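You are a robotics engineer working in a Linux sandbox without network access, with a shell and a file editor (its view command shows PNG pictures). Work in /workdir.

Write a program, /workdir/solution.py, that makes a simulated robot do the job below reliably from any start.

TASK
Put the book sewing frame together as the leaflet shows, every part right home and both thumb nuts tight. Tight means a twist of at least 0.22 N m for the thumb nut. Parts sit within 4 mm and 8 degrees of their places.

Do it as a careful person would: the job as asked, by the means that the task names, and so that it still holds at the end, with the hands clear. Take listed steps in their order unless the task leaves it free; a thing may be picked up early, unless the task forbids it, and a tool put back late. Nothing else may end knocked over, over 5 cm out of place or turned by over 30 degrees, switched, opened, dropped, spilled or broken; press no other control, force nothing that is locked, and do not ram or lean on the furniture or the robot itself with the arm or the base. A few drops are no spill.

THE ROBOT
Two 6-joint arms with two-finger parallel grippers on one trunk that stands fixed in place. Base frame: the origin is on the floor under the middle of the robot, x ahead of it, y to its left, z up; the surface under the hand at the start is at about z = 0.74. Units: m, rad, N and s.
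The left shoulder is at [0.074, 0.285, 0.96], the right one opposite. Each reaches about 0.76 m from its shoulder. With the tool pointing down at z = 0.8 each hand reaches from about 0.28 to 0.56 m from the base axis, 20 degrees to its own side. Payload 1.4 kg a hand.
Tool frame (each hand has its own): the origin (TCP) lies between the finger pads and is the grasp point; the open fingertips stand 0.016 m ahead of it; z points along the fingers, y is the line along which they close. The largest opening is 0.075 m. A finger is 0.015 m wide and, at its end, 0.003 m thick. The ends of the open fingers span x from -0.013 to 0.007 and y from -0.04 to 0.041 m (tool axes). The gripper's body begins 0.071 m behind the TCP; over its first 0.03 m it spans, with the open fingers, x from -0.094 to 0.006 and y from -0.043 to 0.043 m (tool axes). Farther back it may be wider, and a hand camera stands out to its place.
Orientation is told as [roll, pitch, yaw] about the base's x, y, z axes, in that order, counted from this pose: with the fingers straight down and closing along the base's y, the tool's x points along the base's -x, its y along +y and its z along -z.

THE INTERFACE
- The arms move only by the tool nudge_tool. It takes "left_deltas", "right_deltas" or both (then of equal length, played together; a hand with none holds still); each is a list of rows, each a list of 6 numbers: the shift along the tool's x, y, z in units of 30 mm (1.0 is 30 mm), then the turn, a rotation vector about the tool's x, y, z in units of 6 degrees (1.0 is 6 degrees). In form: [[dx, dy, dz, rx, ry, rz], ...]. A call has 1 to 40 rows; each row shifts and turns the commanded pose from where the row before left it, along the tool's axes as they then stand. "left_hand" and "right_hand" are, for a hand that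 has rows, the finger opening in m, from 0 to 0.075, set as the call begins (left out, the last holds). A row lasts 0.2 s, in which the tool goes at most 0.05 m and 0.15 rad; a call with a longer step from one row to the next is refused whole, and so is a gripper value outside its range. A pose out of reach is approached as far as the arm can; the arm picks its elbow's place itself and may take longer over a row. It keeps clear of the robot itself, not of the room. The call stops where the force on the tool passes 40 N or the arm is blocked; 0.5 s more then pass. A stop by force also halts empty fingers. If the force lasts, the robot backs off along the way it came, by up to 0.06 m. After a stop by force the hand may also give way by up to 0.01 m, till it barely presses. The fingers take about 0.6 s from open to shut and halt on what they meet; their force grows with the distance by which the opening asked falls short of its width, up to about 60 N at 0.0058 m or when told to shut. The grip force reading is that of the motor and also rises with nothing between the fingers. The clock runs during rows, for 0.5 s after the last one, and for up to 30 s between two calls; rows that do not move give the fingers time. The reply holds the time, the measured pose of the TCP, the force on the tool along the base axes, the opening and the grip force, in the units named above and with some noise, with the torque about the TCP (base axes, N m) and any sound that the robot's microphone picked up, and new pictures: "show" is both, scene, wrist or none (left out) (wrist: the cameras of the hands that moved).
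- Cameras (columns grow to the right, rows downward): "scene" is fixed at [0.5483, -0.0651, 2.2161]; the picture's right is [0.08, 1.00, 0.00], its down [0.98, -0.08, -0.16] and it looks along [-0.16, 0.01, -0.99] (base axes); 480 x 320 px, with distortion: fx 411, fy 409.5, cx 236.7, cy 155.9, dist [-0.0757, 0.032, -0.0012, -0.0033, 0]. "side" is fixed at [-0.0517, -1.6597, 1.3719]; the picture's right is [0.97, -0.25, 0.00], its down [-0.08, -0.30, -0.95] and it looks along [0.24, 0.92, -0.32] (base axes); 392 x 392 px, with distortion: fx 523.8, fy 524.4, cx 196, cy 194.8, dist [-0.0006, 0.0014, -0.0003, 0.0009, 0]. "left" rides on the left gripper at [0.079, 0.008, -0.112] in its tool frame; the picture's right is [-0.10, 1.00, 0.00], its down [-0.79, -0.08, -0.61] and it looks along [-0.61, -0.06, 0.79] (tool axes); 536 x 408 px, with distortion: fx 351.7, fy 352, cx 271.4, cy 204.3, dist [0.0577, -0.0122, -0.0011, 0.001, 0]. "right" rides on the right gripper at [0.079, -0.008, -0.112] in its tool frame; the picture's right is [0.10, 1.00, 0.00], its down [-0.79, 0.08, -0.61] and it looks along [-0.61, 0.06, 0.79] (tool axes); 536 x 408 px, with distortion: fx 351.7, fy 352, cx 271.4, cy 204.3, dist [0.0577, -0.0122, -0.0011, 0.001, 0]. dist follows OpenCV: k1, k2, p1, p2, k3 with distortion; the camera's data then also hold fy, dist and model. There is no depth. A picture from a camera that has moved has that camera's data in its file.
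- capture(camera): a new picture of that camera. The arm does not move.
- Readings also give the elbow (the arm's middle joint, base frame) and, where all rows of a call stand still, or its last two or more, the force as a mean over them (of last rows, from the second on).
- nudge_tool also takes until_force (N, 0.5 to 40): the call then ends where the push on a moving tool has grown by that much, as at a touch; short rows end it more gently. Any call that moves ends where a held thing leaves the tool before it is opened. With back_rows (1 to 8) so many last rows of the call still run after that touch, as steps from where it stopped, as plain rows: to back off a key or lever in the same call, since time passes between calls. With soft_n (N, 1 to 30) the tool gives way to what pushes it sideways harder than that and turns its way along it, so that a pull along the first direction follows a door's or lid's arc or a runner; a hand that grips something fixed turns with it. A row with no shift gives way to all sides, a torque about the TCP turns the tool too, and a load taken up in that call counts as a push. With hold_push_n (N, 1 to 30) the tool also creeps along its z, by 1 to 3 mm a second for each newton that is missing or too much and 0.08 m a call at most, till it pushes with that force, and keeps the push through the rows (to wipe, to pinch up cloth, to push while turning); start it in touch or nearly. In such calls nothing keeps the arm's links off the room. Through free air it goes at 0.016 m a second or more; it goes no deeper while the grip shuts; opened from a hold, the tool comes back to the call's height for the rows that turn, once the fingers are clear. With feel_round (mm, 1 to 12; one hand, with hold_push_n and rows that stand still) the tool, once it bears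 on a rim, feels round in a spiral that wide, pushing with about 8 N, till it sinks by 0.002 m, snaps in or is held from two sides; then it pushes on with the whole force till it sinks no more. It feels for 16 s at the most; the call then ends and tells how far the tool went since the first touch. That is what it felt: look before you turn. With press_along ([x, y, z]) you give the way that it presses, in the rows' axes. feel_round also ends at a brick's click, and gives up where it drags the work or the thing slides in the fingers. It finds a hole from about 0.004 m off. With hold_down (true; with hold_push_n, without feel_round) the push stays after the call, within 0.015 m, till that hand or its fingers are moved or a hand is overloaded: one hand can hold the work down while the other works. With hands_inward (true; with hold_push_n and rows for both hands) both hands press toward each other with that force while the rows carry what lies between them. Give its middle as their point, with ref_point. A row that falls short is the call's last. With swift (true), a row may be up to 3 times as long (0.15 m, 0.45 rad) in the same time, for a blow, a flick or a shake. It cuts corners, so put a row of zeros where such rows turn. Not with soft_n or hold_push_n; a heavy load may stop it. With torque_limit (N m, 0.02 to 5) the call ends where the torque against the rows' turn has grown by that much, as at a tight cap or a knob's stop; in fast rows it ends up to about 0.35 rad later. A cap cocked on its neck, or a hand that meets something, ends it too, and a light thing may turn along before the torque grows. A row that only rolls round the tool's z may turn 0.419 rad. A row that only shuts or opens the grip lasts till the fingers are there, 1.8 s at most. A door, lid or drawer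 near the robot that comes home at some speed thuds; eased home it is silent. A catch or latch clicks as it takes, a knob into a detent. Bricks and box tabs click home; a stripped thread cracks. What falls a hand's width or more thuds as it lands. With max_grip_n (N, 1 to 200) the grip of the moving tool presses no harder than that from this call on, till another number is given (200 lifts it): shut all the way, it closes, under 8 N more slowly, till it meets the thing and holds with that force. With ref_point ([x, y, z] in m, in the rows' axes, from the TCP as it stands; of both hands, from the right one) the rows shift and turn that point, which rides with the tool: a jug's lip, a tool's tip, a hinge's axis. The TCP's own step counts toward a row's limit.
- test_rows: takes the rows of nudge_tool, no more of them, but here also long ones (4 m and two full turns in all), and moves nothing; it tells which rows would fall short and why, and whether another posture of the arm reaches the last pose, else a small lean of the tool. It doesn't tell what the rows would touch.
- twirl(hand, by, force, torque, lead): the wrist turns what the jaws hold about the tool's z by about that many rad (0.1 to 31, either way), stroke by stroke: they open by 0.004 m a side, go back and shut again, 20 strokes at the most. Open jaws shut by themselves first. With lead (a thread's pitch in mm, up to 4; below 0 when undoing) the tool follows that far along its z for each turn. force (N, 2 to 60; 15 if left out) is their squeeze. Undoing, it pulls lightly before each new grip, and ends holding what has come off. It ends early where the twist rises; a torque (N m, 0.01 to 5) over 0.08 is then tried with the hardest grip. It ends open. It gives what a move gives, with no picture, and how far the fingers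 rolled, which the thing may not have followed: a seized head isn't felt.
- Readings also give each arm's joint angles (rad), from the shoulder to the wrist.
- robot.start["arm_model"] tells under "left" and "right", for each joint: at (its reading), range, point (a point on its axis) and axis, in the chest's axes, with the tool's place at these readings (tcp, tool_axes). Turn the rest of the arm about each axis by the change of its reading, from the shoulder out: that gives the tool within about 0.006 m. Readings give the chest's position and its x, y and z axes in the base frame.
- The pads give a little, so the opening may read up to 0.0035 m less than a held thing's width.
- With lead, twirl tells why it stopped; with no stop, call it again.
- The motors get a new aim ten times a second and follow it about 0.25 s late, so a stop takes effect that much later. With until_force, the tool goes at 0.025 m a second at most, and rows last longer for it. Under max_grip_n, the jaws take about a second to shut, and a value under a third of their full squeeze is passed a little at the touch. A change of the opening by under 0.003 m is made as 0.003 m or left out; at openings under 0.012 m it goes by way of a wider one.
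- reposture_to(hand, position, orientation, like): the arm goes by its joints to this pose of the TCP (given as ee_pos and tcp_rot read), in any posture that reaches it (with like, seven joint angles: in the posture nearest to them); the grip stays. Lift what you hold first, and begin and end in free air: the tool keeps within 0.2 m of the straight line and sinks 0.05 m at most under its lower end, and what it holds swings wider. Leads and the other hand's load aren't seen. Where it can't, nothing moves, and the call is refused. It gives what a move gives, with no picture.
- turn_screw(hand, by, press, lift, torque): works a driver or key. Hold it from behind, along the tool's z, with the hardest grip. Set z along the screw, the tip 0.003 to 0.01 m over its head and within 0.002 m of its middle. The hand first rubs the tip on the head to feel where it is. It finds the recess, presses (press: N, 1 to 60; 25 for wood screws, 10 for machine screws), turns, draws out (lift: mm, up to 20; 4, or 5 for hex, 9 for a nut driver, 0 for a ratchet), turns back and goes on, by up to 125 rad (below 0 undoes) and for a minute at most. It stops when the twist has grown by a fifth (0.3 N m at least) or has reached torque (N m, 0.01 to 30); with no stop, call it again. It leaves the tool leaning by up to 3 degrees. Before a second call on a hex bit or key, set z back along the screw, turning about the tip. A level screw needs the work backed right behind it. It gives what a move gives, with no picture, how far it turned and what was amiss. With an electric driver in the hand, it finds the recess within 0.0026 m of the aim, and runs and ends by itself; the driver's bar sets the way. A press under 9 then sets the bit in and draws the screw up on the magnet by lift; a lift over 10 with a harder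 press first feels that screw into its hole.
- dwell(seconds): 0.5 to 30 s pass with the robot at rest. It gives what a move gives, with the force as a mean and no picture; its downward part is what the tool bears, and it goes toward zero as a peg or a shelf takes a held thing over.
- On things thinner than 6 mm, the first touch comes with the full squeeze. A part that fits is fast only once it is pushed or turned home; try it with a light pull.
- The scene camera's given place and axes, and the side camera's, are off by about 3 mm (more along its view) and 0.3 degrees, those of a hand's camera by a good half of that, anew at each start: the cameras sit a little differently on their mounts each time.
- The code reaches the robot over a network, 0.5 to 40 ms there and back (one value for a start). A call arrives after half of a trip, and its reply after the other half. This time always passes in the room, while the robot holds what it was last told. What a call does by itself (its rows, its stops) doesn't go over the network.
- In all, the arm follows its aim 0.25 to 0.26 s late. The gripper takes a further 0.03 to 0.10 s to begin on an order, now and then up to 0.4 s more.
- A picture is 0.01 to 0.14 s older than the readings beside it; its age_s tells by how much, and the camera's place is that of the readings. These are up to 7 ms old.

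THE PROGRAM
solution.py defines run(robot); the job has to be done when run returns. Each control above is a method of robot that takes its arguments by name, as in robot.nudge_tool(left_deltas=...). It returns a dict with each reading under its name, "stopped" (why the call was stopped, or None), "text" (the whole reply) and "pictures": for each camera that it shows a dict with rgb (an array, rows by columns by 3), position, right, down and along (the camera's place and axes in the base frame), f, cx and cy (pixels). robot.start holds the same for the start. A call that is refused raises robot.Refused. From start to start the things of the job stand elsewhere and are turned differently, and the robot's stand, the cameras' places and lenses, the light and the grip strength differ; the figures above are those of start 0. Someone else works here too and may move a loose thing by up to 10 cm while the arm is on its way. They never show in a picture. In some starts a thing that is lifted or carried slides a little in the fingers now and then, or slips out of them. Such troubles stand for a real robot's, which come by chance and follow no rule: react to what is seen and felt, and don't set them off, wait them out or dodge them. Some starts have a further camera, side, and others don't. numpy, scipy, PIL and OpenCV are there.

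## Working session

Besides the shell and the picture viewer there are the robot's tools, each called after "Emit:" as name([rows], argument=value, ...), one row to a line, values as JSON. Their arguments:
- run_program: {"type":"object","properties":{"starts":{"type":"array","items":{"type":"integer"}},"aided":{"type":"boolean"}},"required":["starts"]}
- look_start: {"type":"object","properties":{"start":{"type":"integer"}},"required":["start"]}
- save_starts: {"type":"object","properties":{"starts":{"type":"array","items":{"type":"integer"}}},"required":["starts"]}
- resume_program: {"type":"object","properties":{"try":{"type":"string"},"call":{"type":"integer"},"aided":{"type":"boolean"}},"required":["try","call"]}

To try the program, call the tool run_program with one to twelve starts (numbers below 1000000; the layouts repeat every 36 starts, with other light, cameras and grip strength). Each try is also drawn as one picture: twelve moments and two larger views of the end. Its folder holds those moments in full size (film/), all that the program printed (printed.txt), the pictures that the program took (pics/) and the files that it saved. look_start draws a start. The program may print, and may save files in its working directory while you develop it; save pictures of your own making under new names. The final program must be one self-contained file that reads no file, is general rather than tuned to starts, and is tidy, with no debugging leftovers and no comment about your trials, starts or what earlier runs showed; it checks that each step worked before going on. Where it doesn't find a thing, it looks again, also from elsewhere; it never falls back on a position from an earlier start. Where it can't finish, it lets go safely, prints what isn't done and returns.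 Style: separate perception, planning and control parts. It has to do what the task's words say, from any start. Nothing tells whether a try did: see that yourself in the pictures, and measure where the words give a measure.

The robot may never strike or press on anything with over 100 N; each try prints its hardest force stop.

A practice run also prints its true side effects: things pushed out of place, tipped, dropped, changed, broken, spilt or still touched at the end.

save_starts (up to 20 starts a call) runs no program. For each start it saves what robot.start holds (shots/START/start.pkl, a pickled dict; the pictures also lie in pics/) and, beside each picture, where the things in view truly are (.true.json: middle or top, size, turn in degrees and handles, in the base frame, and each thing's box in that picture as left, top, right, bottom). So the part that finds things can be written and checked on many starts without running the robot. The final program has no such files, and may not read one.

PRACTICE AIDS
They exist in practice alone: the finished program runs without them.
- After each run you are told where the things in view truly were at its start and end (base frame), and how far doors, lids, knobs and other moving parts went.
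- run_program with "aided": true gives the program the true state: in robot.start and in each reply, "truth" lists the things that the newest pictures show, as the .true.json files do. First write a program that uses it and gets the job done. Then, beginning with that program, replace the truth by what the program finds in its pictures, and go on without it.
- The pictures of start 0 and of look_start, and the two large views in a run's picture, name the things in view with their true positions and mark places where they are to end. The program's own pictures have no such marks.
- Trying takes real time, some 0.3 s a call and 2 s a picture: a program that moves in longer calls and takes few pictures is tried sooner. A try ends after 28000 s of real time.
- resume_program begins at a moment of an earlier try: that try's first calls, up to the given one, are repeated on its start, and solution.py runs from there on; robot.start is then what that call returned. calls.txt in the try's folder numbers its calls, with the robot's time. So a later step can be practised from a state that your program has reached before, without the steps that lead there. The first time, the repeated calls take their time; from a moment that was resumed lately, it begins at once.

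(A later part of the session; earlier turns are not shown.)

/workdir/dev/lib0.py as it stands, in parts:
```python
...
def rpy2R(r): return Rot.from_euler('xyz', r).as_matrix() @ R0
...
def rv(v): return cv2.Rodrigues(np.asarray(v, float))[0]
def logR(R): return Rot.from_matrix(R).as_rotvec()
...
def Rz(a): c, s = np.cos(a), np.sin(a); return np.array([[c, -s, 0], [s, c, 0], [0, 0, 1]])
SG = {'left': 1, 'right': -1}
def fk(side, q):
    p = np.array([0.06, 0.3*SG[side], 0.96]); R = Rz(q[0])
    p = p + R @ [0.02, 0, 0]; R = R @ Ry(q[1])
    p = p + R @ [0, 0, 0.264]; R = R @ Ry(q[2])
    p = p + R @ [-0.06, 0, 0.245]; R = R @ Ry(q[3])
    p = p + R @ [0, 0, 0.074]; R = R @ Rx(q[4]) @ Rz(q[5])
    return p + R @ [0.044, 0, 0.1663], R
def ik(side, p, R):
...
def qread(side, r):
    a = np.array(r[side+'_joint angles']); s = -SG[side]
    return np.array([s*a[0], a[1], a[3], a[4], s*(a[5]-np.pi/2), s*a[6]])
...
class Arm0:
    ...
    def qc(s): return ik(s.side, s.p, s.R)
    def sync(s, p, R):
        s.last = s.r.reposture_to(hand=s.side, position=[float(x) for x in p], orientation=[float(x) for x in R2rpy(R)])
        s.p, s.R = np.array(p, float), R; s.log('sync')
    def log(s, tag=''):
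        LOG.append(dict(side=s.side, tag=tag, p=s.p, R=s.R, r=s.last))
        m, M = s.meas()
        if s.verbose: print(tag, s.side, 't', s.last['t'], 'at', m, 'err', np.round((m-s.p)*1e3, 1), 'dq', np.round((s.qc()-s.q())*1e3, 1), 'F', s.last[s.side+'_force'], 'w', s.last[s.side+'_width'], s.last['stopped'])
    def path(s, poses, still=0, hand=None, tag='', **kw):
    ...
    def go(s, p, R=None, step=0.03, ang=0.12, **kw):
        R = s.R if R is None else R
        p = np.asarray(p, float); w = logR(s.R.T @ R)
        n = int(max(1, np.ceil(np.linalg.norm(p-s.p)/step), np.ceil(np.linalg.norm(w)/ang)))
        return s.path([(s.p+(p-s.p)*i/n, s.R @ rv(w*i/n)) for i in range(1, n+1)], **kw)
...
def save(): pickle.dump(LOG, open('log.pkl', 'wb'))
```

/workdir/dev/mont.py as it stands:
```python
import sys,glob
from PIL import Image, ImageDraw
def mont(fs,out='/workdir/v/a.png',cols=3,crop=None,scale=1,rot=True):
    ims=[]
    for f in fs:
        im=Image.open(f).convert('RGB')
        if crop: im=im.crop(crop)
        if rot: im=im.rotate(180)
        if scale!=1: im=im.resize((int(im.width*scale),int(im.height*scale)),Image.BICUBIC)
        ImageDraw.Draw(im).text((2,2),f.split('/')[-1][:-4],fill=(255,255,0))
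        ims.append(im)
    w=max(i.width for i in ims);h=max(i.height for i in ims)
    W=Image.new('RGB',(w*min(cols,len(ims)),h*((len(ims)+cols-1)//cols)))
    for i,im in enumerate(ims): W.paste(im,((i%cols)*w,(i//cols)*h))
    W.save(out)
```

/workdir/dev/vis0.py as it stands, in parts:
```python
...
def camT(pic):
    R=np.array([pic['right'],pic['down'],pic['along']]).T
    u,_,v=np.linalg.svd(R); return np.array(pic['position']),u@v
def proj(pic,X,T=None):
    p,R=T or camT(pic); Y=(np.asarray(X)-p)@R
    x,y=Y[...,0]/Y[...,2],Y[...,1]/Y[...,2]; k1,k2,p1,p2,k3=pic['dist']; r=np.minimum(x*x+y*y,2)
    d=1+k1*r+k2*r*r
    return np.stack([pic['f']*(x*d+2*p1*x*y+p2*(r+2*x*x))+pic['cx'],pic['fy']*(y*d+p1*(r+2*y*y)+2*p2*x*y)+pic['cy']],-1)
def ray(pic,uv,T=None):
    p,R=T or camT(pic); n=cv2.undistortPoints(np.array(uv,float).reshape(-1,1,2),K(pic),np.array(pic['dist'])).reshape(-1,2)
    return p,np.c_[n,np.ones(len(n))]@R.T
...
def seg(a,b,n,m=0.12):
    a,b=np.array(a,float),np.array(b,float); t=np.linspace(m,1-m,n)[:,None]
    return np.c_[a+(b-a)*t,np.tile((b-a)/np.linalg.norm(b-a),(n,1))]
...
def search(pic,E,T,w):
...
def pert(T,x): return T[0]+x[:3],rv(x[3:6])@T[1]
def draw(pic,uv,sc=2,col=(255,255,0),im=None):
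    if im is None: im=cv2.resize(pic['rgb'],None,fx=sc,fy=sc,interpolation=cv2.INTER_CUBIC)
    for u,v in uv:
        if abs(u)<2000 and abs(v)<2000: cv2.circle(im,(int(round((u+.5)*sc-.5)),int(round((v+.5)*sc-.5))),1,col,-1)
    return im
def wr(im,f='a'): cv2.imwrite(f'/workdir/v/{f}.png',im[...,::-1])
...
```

View /workdir/v/a.png

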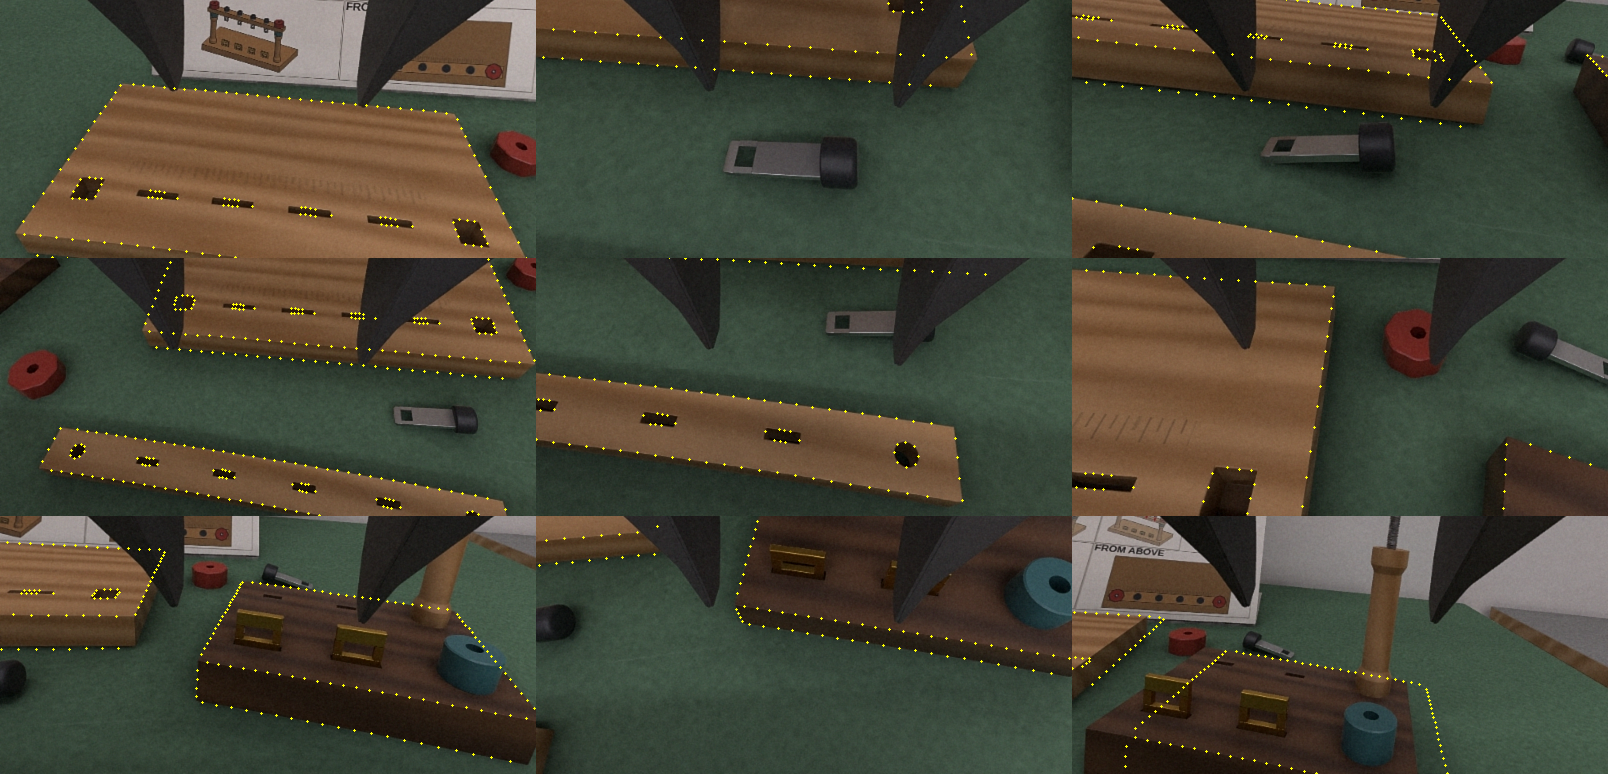

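```bash
cd /workdir/dev; cat > g3.py <<'EOF'
from vis0 import *
L=[e for e in pickle.load(open('../runs/006_start0/log.pkl','rb')) if e['tag']=='view']
for e in L[8:]: print(qread('right',e['r']),(ik('right',e['p'],e['R'])-qread('right',e['r']))*1e3,e['r']['right_force'],e['r']['stopped'],[k for k in e['r'] if not k.startswith(('left_','right_','chest'))])
pics,T,x=pickle.load(open('g2.pkl','rb'))
def crop(j,u,v,w,h,s):
    im=pics[j]['rgb'][::-1,::-1][v:v+h,u:u+w]; im=(255*(im/255.)**0.7).astype(np.uint8)
    return cv2.resize(im,None,fx=s,fy=s,interpolation=cv2.INTER_CUBIC)
a=np.hstack([crop(3,180,280,150,70,4),crop(4,180,265,150,70,4)])
b=np.hstack([crop(8,225,235,170,75,4),crop(9,225,160,130,75,4)])
wr(np.vstack([a,b]))
import json
for i in (0,24):
    d=json.load(open(f'../shots/{i}/pics/000_scene.true.json'))['things']
    s=[t for t in d if t['name']=='parts stand'][0]
    for t in d:
        if t['name'] in('tape anchor','upright','height collar'): print(t['name'],Rz(-np.radians(s['yaw']))@(np.array(t['centre'])-s['centre']),t['yaw']-s['yaw'])
EOF
python3 g3.py
```

```text
[-0.145  -0.309   2.759   0.147   0.0422  0.042 ] [-110.1545  314.713  -174.0105 -195.4009  -73.3355  -87.5357] [0.0, 0.6, 1.1] None ['stopped', 'text', 't', "right joints allow a turn about the tool's z of", 'truth', 'pictures']
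[-0.169   0.489   1.951   0.918   0.0122  0.033 ] [ -64.6012  217.0976 -347.3261  113.7113   -5.5294  -65.9319] [-2.5, 0.7, 0.2] None ['stopped', 'text', 't', "right joints allow a turn about the tool's z of", 'truth', 'pictures']
[-0.806  -0.565   2.805   0.356  -0.3388 -0.503 ] [  72.3788  446.9202  -89.9139 -438.8436    4.9449   78.5983] [0.3, 0.3, 1.3] None ['stopped', 'text', 't', 'right hand out of reach, approached as far as the arm can', "right joints allow a turn about the tool's z of", 'truth', 'pictures']
[-0.695  -0.428   2.747   0.152  -0.3348 -0.389 ] [  43.4472  401.2223 -151.1569 -326.7043   16.4169   63.1604] [-2.8, 1.5, -0.8] None ['stopped', 'text', 't', "right joints allow a turn about the tool's z of", 'truth', 'pictures']
[-0.698  -0.599   2.529   0.414  -0.3548 -0.358 ] [  26.0379  311.4936  -70.768  -286.1357   -9.3242   50.7549] [0.3, 0.3, -2.2] None ['stopped', 'text', 't', "right joints allow a turn about the tool's z of", 'truth', 'pictures']
[-0.469   0.093   1.67    1.115  -0.0718 -0.269 ] [ -18.4418  238.6578 -181.8779  -81.5631  -12.0819   -6.256 ] [0.5, -0.5, 1.2] None ['stopped', 'text', 't', "right joints allow a turn about the tool's z of", 'truth', 'pictures']
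tape anchor [-0.6441 -0.1492  0.019 ] -4.0
tape anchor [-0.0001 -0.0379  0.019 ] 0.0
tape anchor [-0.0605 -0.0374  0.019 ] 0.0
upright [-0.7608 -0.0666  0.086 ] -4.0
height collar [-0.7648 -0.139   0.024 ] -4.0
upright [0.0615 0.0376 0.086 ] 0.0
height collar [ 0.0618 -0.0359  0.024 ] 0.0
tape anchor [-0.0001 -0.0371  0.019 ] 0.0
tape anchor [0.6565 0.0835 0.019 ] 16.0
tape anchor [0.5993 0.0675 0.019 ] 16.0
upright [-0.0611  0.0379  0.086 ] 0.0
height collar [-0.0612 -0.0353  0.024 ] 0.0
upright [0.6959 0.1737 0.086 ] 16.0
height collar [0.7156 0.1026 0.024 ] 16.0
```

View /workdir/v/a.png

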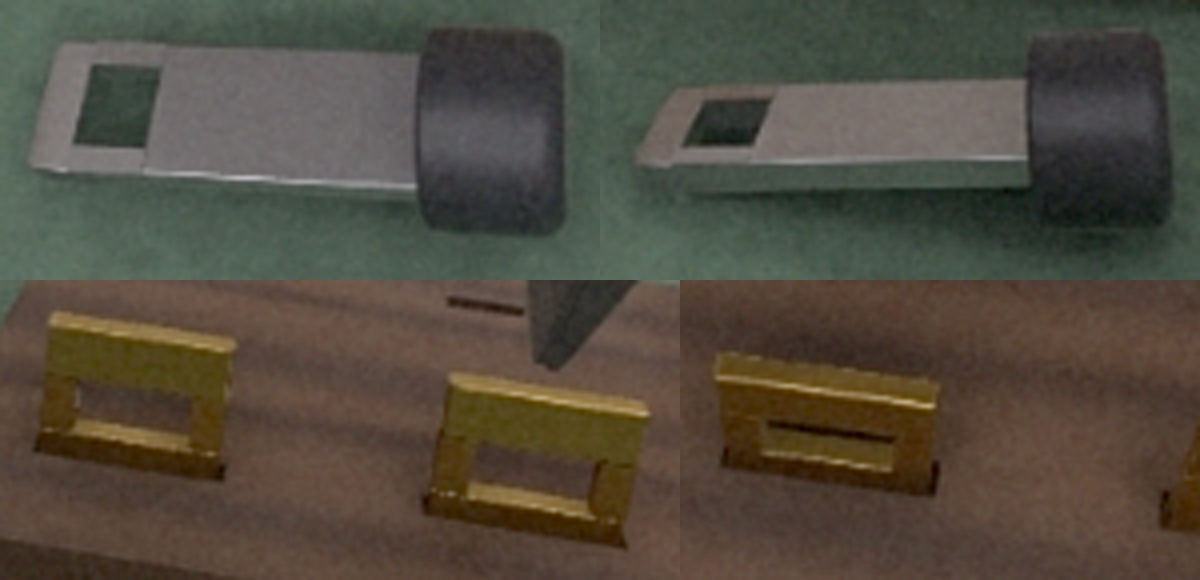

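```bash
cd /workdir
cat > dev/e4.py <<'EOF'
def run(robot):
    A = Arm0(robot, 'right'); L = Arm0(robot, 'left'); A.verbose = L.verbose = False
    bed = [t for t in robot.start['truth'] if t['name'] == 'frame bed'][0]; c = np.array(bed['centre'])
    rng = np.random.default_rng(1)
    lo = np.array([-2, -0.6, 0.5, -1.45, -1.4, -1.95]); hi = np.array([2, 2, 2.7, 1.48, 1.4, 1.95])
    for B in (A, L): B.sync([0.27, 0.45*SG[B.side], 1.0], rpy2R([0, -0.4, 0.3*SG[B.side]]))
    for B in (A, L):
        home = B.qc(); n = 0
        def jgo(q, **kw):
            q0 = B.qc(); k = int(np.ceil(abs(q-q0).sum()/0.11))+1
            B.path([fk(B.side, q0+(q-q0)*i/k) for i in range(1, k+1)], **kw)
        while n < 24:
            R = Rz(rng.uniform(-1.8, 1.8)) @ rpy2R([rng.uniform(-.4, .4), rng.uniform(-.7, .3), 0])
            p = c + [rng.uniform(-.05, 0), rng.uniform(-.1, .1), 0.013] - R @ [0.02, 0, rng.uniform(.08, .2)]
            q = ik(B.side, p, R)
            if (q < lo).any() or (q > hi).any() or p[2] < 0.84 or abs(q-B.qc()).max() > (1.2 if n else 2): continue
            if min(fk(B.side, B.qc()+(q-B.qc())*t)[0][2] for t in np.linspace(0, 1, 10)) < 0.83: continue
            jgo(q, still=2, show='wrist', tag='view'); n += 1
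        q = ik(B.side, c+[-0.06, 0, 0.12], rpy2R([0, -0.25, 0])); jgo(q, still=2, show='wrist', tag='view')
        for j in range(6):
            for s in (1, -1):
                d = np.zeros(6); d[j] = 0.04*s; jgo(q+d, still=2, show='wrist', tag='view')
        jgo(home)
    A.verbose = True
    A.go([0.44, -0.285, 0.86], rpy2R([0, -0.1, 0]), hand=0.0); A.go([0.44, -0.285, 0.765])
    for y in np.arange(-0.27, -0.15, 0.01): A.go([0.44, y, 0.765], tag='push')
    A.go([0.44, -0.2, 0.77]); A.go([0.44, -0.2, 0.9])
    save()
EOF
cat dev/lib0.py dev/e4.py > solution.py; cd dev; python3 -c "
from mont import *
mont([f'../shots/{i}/pics/000_{s}.png' for i in range(1,16) for s in ('left','right')],cols=6,scale=0.5)
"
```

```text
(no output)
```

Emit:
run_program(starts=[0], aided=true)

```text
start 0: the program ran to its end; ended at 342 s after 99 calls; force stops 0; side effects: none; picture: runs/007_start0/film.png
truly, at the start (base frame, m): frame bed middle [0.442, -0.095, 0.753], turned -86.0 degrees; tape hanger middle [0.265, 0.285, 0.747], turned 130.0 degrees; tape anchor middle [0.356, 0.252, 0.773], turned -106.0 degrees; tape hanger middle [0.214, 0.211, 0.747], turned 85.0 degrees; tape anchor middle [0.331, -0.401, 0.773], turned -102.0 degrees; tape hanger middle [0.51, -0.385, 0.747], turned 166.0 degrees; tape anchor middle [0.344, -0.342, 0.773], turned -102.0 degrees; tape hanger middle [0.327, -0.184, 0.747], turned 2.0 degrees; upright middle [0.461, 0.349, 0.84], turned -106.0 degrees; height collar middle [0.391, 0.368, 0.778], turned -106.0 degrees; upright middle [0.392, -0.477, 0.84], turned -102.0 degrees; height collar middle [0.32, -0.462, 0.778], turned -102.0 degrees; crossbar middle [0.258, -0.063, 0.748], turned -89.0 degrees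; thumb nut middle [0.312, 0.136, 0.749], turned 53.0 degrees; thumb nut middle [0.505, -0.3, 0.749], turned 89.0 degrees; parts stand middle [0.368, -0.409, 0.754], turned -102.0 degrees
truly, at the end (base frame, m): frame bed middle [0.442, -0.04, 0.753], turned -87.0 degrees; tape hanger middle [0.265, 0.285, 0.747], turned 130.0 degrees; tape hanger middle [0.214, 0.211, 0.747], turned 85.0 degrees; tape anchor middle [0.331, -0.401, 0.773], turned -102.0 degrees; tape hanger middle [0.51, -0.385, 0.747], turned 166.0 degrees; tape anchor middle [0.344, -0.342, 0.773], turned -102.0 degrees; tape hanger middle [0.327, -0.184, 0.747], turned 2.0 degrees; upright middle [0.461, 0.349, 0.84], turned -106.0 degrees; height collar middle [0.391, 0.368, 0.778], turned -106.0 degrees; upright middle [0.392, -0.477, 0.84], turned -102.0 degrees; height collar middle [0.32, -0.462, 0.778], turned -102.0 degrees; crossbar middle [0.258, -0.063, 0.748], turned -89.0 degrees; thumb nut middle [0.312, 0.136, 0.749], turned 53.0 degrees; thumb nut middle [0.505, -0.3, 0.749], turned 89.0 degrees; leaflet middle [0.667, -0.138, 0.873], turned -84.0 degrees; parts stand middle [0.368, -0.409, 0.754], turned -102.0 degrees
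 right t 328.8 at [ 0.4363 -0.286   0.8613] err [-3.7 -1.   1.3] dq [  5.2  29.3 -39.6  25.6   9.8  12.2] F [-3.6, 0.4, -1.1] w 0.0 None
 right t 330.1 at [ 0.4382 -0.2846  0.7735] err [-1.8  0.4  8.5] dq [  2.4  22.9  -1.1 -23.5   9.6   5.3] F [0.0, -0.9, -0.3] w 0.0 None
push right t 330.8 at [ 0.4427 -0.271   0.7727] err [ 2.7 -1.   7.7] dq [ 5.4 24.2 -5.8  1.1  9.5 16.4] F [-1.6, 1.0, 1.1] w 0.0 None
push right t 331.5 at [ 0.4409 -0.2612  0.7703] err [ 0.9 -1.2  5.3] dq [  6.4  20.2 -10.5   4.3  11.7  17.4] F [-1.0, -1.4, 2.4] w 0.0 None
push right t 332.2 at [ 0.4404 -0.2572  0.7704] err [ 0.4 -7.2  5.4] dq [ 14.5  23.9 -16.9   6.6  -4.2  21.5] F [-2.2, -2.6, 2.5] w 0.0 None
push right t 332.9 at [ 0.4404 -0.2562  0.7704] err [  0.4 -16.2   5.4] dq [ 23.8  27.5 -23.7   9.5 -33.4  32.7] F [-3.9, -4.5, 1.7] w 0.0 None
push right t 333.7 at [ 0.4403 -0.2557  0.7706] err [  0.3 -25.7   5.6] dq [ 33.3  26.1 -21.8   0.6 -64.8  42.8] F [-4.3, -5.6, 1.6] w 0.0 None
push right t 334.4 at [ 0.4405 -0.2528  0.7712] err [  0.5 -32.8   6.2] dq [ 39.6  27.5 -23.1  -4.1 -89.9  49.7] F [-3.5, -7.7, 0.1] w 0.0 None
push right t 335.1 at [ 0.4404 -0.2465  0.7722] err [  0.4 -36.5   7.2] dq [  41.6   30.2  -24.6   -9.8 -105.5   51.3] F [-3.8, -7.0, 4.3] w 0.0 None
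push right t 335.8 at [ 0.4402 -0.24    0.7734] err [  0.2 -40.    8.4] dq [  44.8   33.3  -25.9  -17.1 -116.8   52.9] F [-4.2, -9.0, 1.1] w 0.0 None
push right t 336.5 at [ 0.44   -0.2326  0.7742] err [  0.  -42.6   9.2] dq [  46.5   38.1  -31.7  -18.2 -125.5   55.1] F [-2.9, -9.7, 1.5] w 0.0 None
push right t 337.2 at [ 0.4402 -0.225   0.7748] err [  0.2 -45.    9.8] dq [  48.6   38.   -30.   -26.2 -132.4   56.7] F [-3.0, -9.0, 3.9] w 0.0 None
push right t 337.9 at [ 0.4399 -0.2172  0.7755] err [ -0.1 -47.2  10.5] dq [  48.7   38.8  -29.9  -34.6 -142.    57. ] F [-3.5, -10.3, 4.4] w 0.0 None
push right t 338.6 at [ 0.44   -0.2079  0.7763] err [  0.  -47.9  11.3] dq [  48.4   38.   -25.8  -45.2 -144.5   56.1] F [-4.7, -9.3, 6.5] w 0.0 None
push right t 339.4 at [ 0.44   -0.1997  0.7769] err [  0.  -49.7  11.9] dq [  49.9   39.   -26.   -51.9 -147.7   59. ] F [-3.8, -9.8, 4.2] w 0.0 None
 right t 340.3 at [ 0.436  -0.2052  0.7661] err [-4.  -5.2 -3.9] dq [ -2.1 -15.3   7.5 -21.5 -33.1 -13.9] F [2.2, 0.5, -0.4] w 0.0 None
 right t 341.8 at [ 0.442  -0.2013  0.8858] err [  2.   -1.3 -14.2] dq [  0.2 -14.1 -34.4  51.3  -9.9   0.3] F [0.9, 0.2, -0.6] w 0.0 None
```

View /workdir/v/a.png

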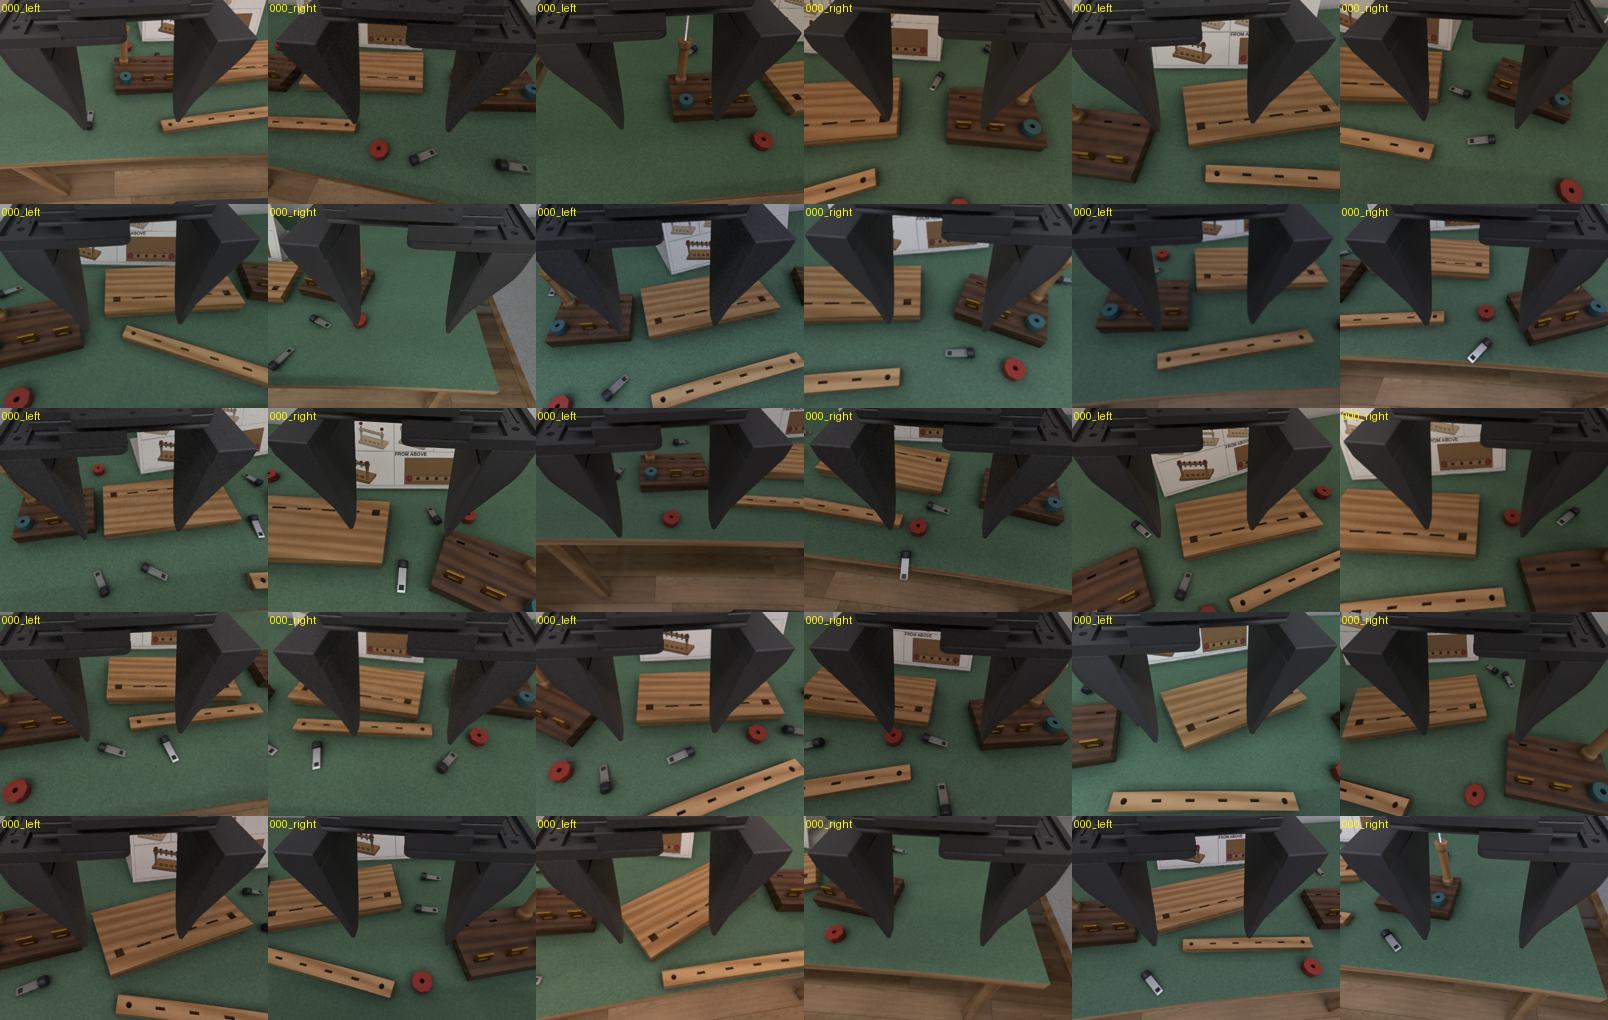

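```bash
cd /workdir
cat > dev/e5.py <<'EOF'
def run(robot):
    A = Arm0(robot, 'right'); L = Arm0(robot, 'left'); A.verbose = L.verbose = False
    for B in (A, L):
        B.sync([0.58, 0.55*SG[B.side], 1.0], Rz(0.1*SG[B.side]) @ rpy2R([0, -0.85, 0]))
        for w in (0.075, 0.05, 0.025, 0.0): B.go(B.p, still=4, hand=w, show='wrist', tag='w')
    L.sync([0.48, 0.12, 1.05], Rz(0) @ rpy2R([0, -1.57, 0]))
    L.go(L.p, still=3, hand=0.075)
    A.sync([0.38, -0.13, 1.03], Rz(1.57) @ rpy2R([0, -1.1, 0]))
    A.go(A.p, still=3, hand=0.075, show='wrist', tag='x')
    R = L.R
    for a in (1.57, -1.57):
        L.go(L.p, R @ Rz(a), still=2)
        A.go(A.p, show='wrist', tag='x')
    save()
EOF
cat dev/lib0.py dev/e5.py > solution.py
```

```text
(no output)
```

Emit:
run_program(starts=[0], aided=true)

```text
start 0: the program ran to its end; ended at 35 s after 18 calls; force stops 0; side effects: none; picture: runs/008_start0/film.png
truly, at the start (base frame, m): frame bed middle [0.442, -0.095, 0.753], turned -86.0 degrees; tape hanger middle [0.265, 0.285, 0.747], turned 130.0 degrees; tape anchor middle [0.356, 0.252, 0.773], turned -106.0 degrees; tape hanger middle [0.214, 0.211, 0.747], turned 85.0 degrees; tape anchor middle [0.331, -0.401, 0.773], turned -102.0 degrees; tape hanger middle [0.51, -0.385, 0.747], turned 166.0 degrees; tape anchor middle [0.344, -0.342, 0.773], turned -102.0 degrees; tape hanger middle [0.327, -0.184, 0.747], turned 2.0 degrees; upright middle [0.461, 0.349, 0.84], turned -106.0 degrees; height collar middle [0.391, 0.368, 0.778], turned -106.0 degrees; upright middle [0.392, -0.477, 0.84], turned -102.0 degrees; height collar middle [0.32, -0.462, 0.778], turned -102.0 degrees; crossbar middle [0.258, -0.063, 0.748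], turned -89.0 degrees; thumb nut middle [0.312, 0.136, 0.749], turned 53.0 degrees; thumb nut middle [0.505, -0.3, 0.749], turned 89.0 degrees; parts stand middle [0.368, -0.409, 0.754], turned -102.0 degrees
truly, at the end (base frame, m): frame bed middle [0.442, -0.095, 0.753], turned -86.0 degrees; tape hanger middle [0.265, 0.285, 0.747], turned 130.0 degrees; tape hanger middle [0.214, 0.211, 0.747], turned 85.0 degrees; tape anchor middle [0.331, -0.401, 0.773], turned -102.0 degrees; tape hanger middle [0.51, -0.385, 0.747], turned 166.0 degrees; tape anchor middle [0.344, -0.342, 0.773], turned -102.0 degrees; tape hanger middle [0.327, -0.184, 0.747], turned 2.0 degrees; upright middle [0.461, 0.349, 0.84], turned -106.0 degrees; height collar middle [0.391, 0.368, 0.778], turned -106.0 degrees; upright middle [0.392, -0.477, 0.84], turned -102.0 degrees; height collar middle [0.32, -0.462, 0.778], turned -102.0 degrees; crossbar middle [0.258, -0.063, 0.748], turned -89.0 degrees; thumb nut middle [0.312, 0.136, 0.749], turned 53.0 degrees; thumb nut middle [0.505, -0.3, 0.749], turned 89.0 degrees; leaflet middle [0.667, -0.138, 0.873], turned -84.0 degrees; parts stand middle [0.408, 0.299, 0.754], turned -106.0 degrees
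```

```bash
cd /workdir/dev; python3 -c "
from vis0 import *
L=pickle.load(open('../runs/008_start0/log.pkl','rb'))
W=[e['r']['pictures'][e['side']]['rgb'] for e in L if e['tag']=='w']
X=[e['r']['pictures'][e['side']]['rgb'][::-1,::-1] for e in L if e['tag']=='x']
g=lambda im:(255*(im/255.)**0.6).astype(np.uint8)
wr(g(np.vstack([np.hstack([W[0],W[2],W[3]]),np.hstack(X)])))
"
```

```text
(no output)
```

View /workdir/v/a.png

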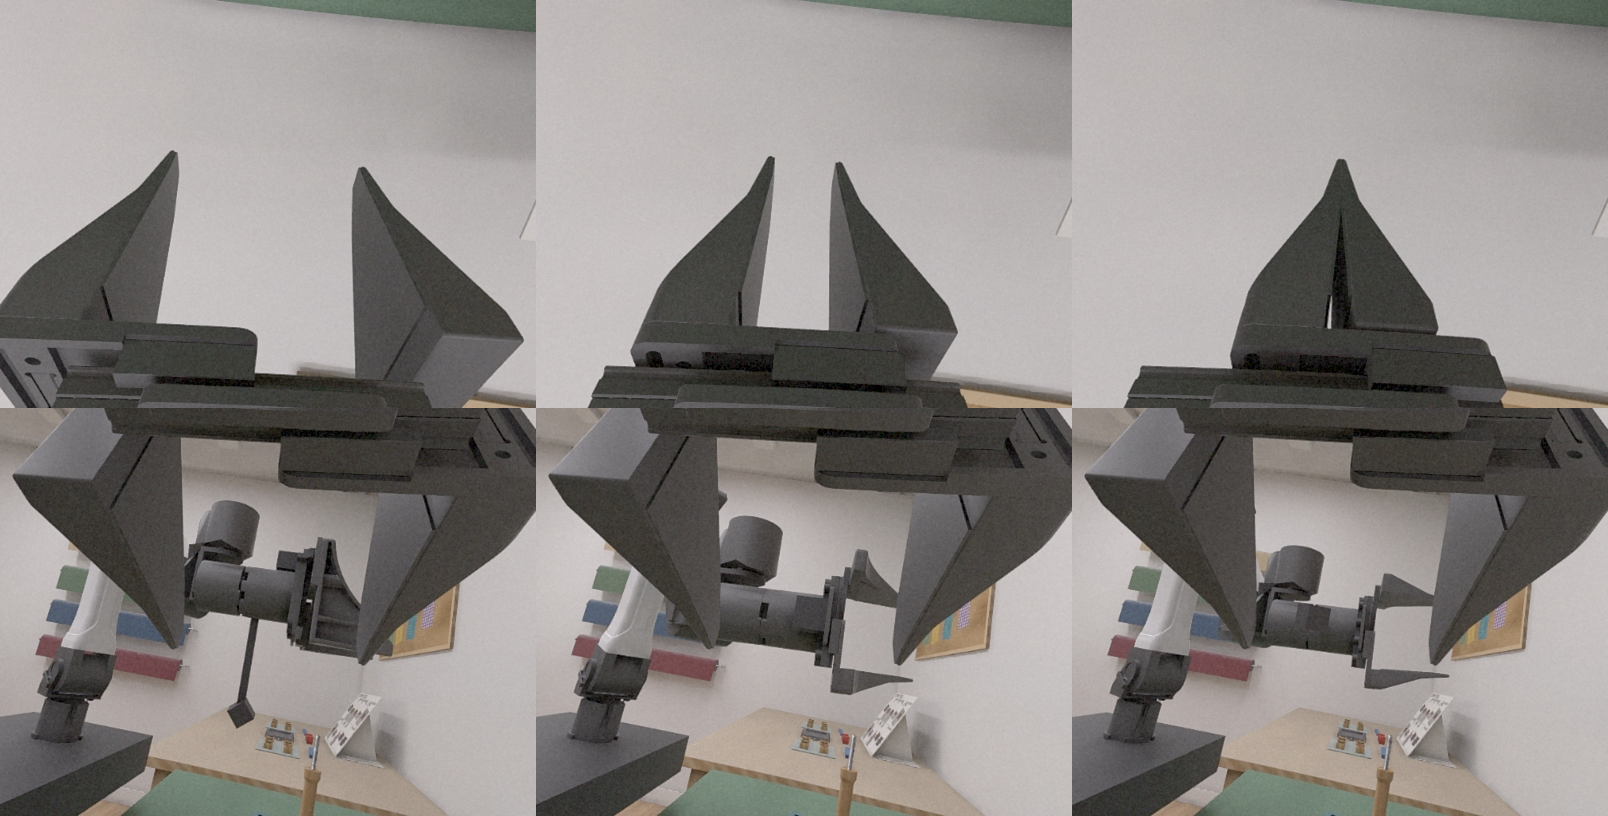

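View /workdir/runs/008_start0/film.png

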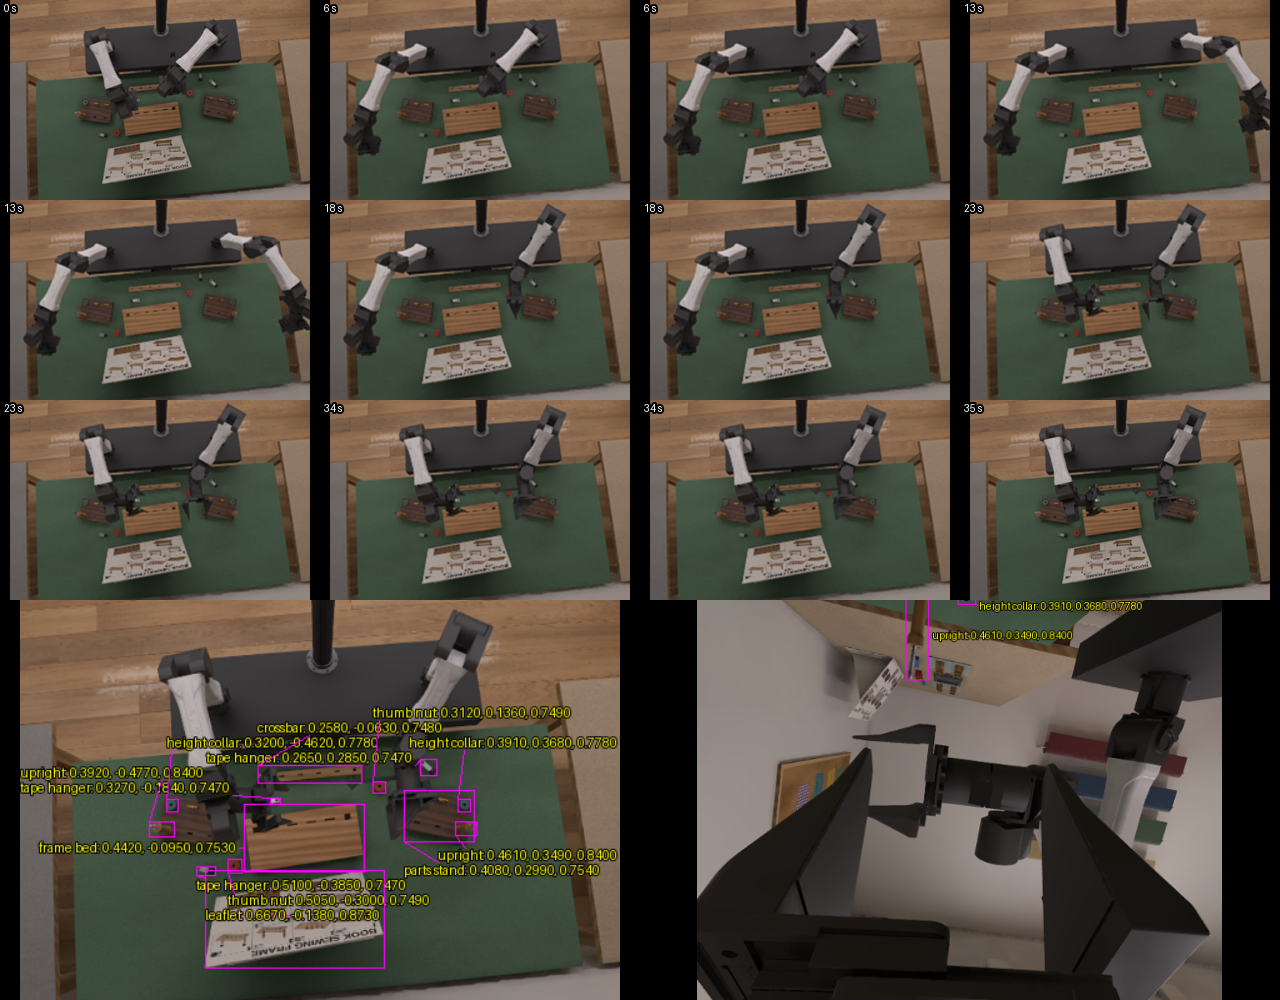

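```bash
cd /workdir/dev; cat > g4.py <<'EOF'
import vis0
from vis0 import *
vis0.fmask=lambda p:np.zeros((408,536),np.uint8)
L=pickle.load(open('../runs/008_start0/log.pkl','rb'))
def mount(r,side):
    tp,tR=np.array(r[side+'_ee_pos']),rpy2R(r[side+'_tcp_rot']); c,R=camT(r['pictures'][side]); return tR.T@(c-tp),tR.T@R
S=[pickle.load(open(f'../shots/{i}/start.pkl','rb')) for i in range(36)]
M={}
for side in SG:
    m=[mount(s,side) for s in S]; P=np.array([a for a,b in m]); Q=np.array([logR(b) for a,b in m]); print(side,P.mean(0),P.std(0),Q.mean(0),Q.std(0)); M[side]=(P.mean(0),rv(Q.mean(0)))
def tri(obs):
    A=[];b=[]
    for w,s,uv in obs:
        p,d=ray(S[0]['pictures']['right'],[uv],M['right']); d=d[0]/np.linalg.norm(d[0]); Pm=np.eye(3)-np.outer(d,d)
        A.append(Pm@np.diag([1,s,1])); b.append(Pm@(p-[0,s*w/2,0]))
    return np.linalg.lstsq(np.vstack(A),np.concatenate(b),rcond=None)[0]
tip=tri([(.075,-1,(172,152)),(.075,1,(364,168)),(0,-1,(266,160)),(0,1,(272,160))])
knee=tri([(.075,-1,(139,188)),(.075,1,(391,205)),(0,-1,(249,196)),(0,1,(288,198))])
base=tri([(.075,-1,(25,272)),(.075,1,(505,305)),(0,-1,(184,280)),(0,1,(361,305))])
print(tip,knee,base,tri([(.075,1,(523,340)),(.025,1,(421,330)),(0,1,(365,325))]),tri([(.075,-1,(256,333)),(.025,-1,(363,338)),(0,-1,(416,341))]))
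def ony(uv,s):
    p,d=ray(S[0]['pictures']['right'],[uv],M['right']); return (p+d[0]*(s*.0375-p[1])/d[0,1])*[1,0,1]
inn=[(ony(a,-1)+ony(b,1))/2 for a,b in [((177,153),(360,168)),((179,186),(352,200)),((158,320),(355,336))]]; print(inn)
g0=np.r_[tip,knee,base,inn[0],inn[1],inn[2]]
def model(g,w):
    P=g.reshape(-1,3); E=np.vstack([seg(P[0],P[1],8,.12),seg(P[1],P[1]+.8*(P[2]-P[1]),10,.08),seg(P[3],P[4],6,.2),seg(P[4],P[5],10,.08),seg(P[0],P[3],2,.45)])
    E[:,1]+=w/2; return np.vstack([E,E*[1,-1,1,1,-1,1]])
V=[(e['r']['pictures'][e['side']],e['side'],e['r'][e['side']+'_width'],int(e['side']=='left')) for e in L if e['tag']=='w' and e['r'][e['side']+'_width']>.01]
for i in range(1,36):
    for side in SG: V.append((S[i]['pictures'][side],side,S[i][side+'_width'],2*i+int(side=='left')))
X=np.zeros((72,6)); g=g0.copy(); sig=np.r_[[.0017]*3,[.003]*3]
for w in (12,8,5,3,3,2,2):
    Ms=[search(p,model(g,wd),pert(M[side],X[k]),w) for p,side,wd,k in V]
    for it in range(3):
        H=np.diag(np.r_[np.full(18,1/.002**2),np.tile(1/sig**2,72)]); b=-H@np.r_[g-g0,X.ravel()]
        for (p,side,wd,k),m in zip(V,Ms):
            f=lambda x:((proj(p,model(x[:18],wd)[:,:3],pert(M[side],x[18:]))-m[0])*m[1]).sum(1)[m[2]]
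            x=np.r_[g,X[k]]; r=f(x); J=np.array([(f(x+1e-6*e)-r)/1e-6 for e in np.eye(24)]).T; W=1/(1+(r/(w/5))**2)/(w/4)**2
            ix=np.r_[0:18,18+6*k:24+6*k]; H[np.ix_(ix,ix)]+=J.T@(W[:,None]*J); b[ix]-=J.T@(W*r)
        d=np.linalg.solve(H,b); g=g+d[:18]; X+=d[18:].reshape(-1,6)
    print(np.median(abs(r)))
print(g.reshape(-1,3)*1e3); print(X.std(0)*1e3,X[::2].mean(0)*1e3,X[1::2].mean(0)*1e3,abs(X).max(0)*1e3,X[:2]*1e3)
wr(np.vstack([draw(p,proj(p,model(g,wd)[:,:3],pert(M[side],X[k])))[260:660] for p,side,wd,k in (V[2],V[30])]))
EOF
python3 g4.py
```

```text
left [ 0.079   0.0078 -0.1122] [0.0005 0.0007 0.0001] [-0.4961 -0.5477  1.6018] [0.0012 0.0011 0.0013]
right [ 0.079  -0.0077 -0.1127] [0.0004 0.0004 0.0002] [-0.5331 -0.484   1.4153] [0.0013 0.001  0.0011]
[0.0047 0.0017 0.0134] [ 0.0032  0.0076 -0.0101] [ 0.0074  0.0225 -0.0551] [ 0.0076  0.0217 -0.0642] [ 0.006  -0.0334 -0.0662]
[array([0.0055, 0.    , 0.0116]), array([-0.0098,  0.    ,  0.0102]), array([-0.0399,  0.    , -0.0353])]
0.3728491598650206
0.3428105405921307
0.17081231342276942
0.11155164055986554
0.11836410107582462
0.0843284362973295
0.0807288981749325
[[  6.1678   2.6459  15.548 ]
 [  6.2637   7.4359 -11.922 ]
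 [  6.7073  24.6544 -54.3085]
 [  5.0412   0.1987  16.0509]
 [ -7.4981  -0.2381  13.8497]
 [-45.245    1.6739 -30.6906]]
[1.3587 1.0577 1.7089 1.4092 1.3745 1.1007] [-0.2213  0.1411  0.3774 -0.94   -0.1487  0.108 ] [ 0.213   0.1863 -0.6553 -0.7323  0.0509  0.0833] [3.1745 2.0838 3.891  3.6241 3.4436 2.7682] [[ 0.9467  1.63    0.7548  0.2943  2.1559  1.27  ]
 [-0.769  -0.8919  1.2857 -1.7301  0.6811  0.3605]]
```

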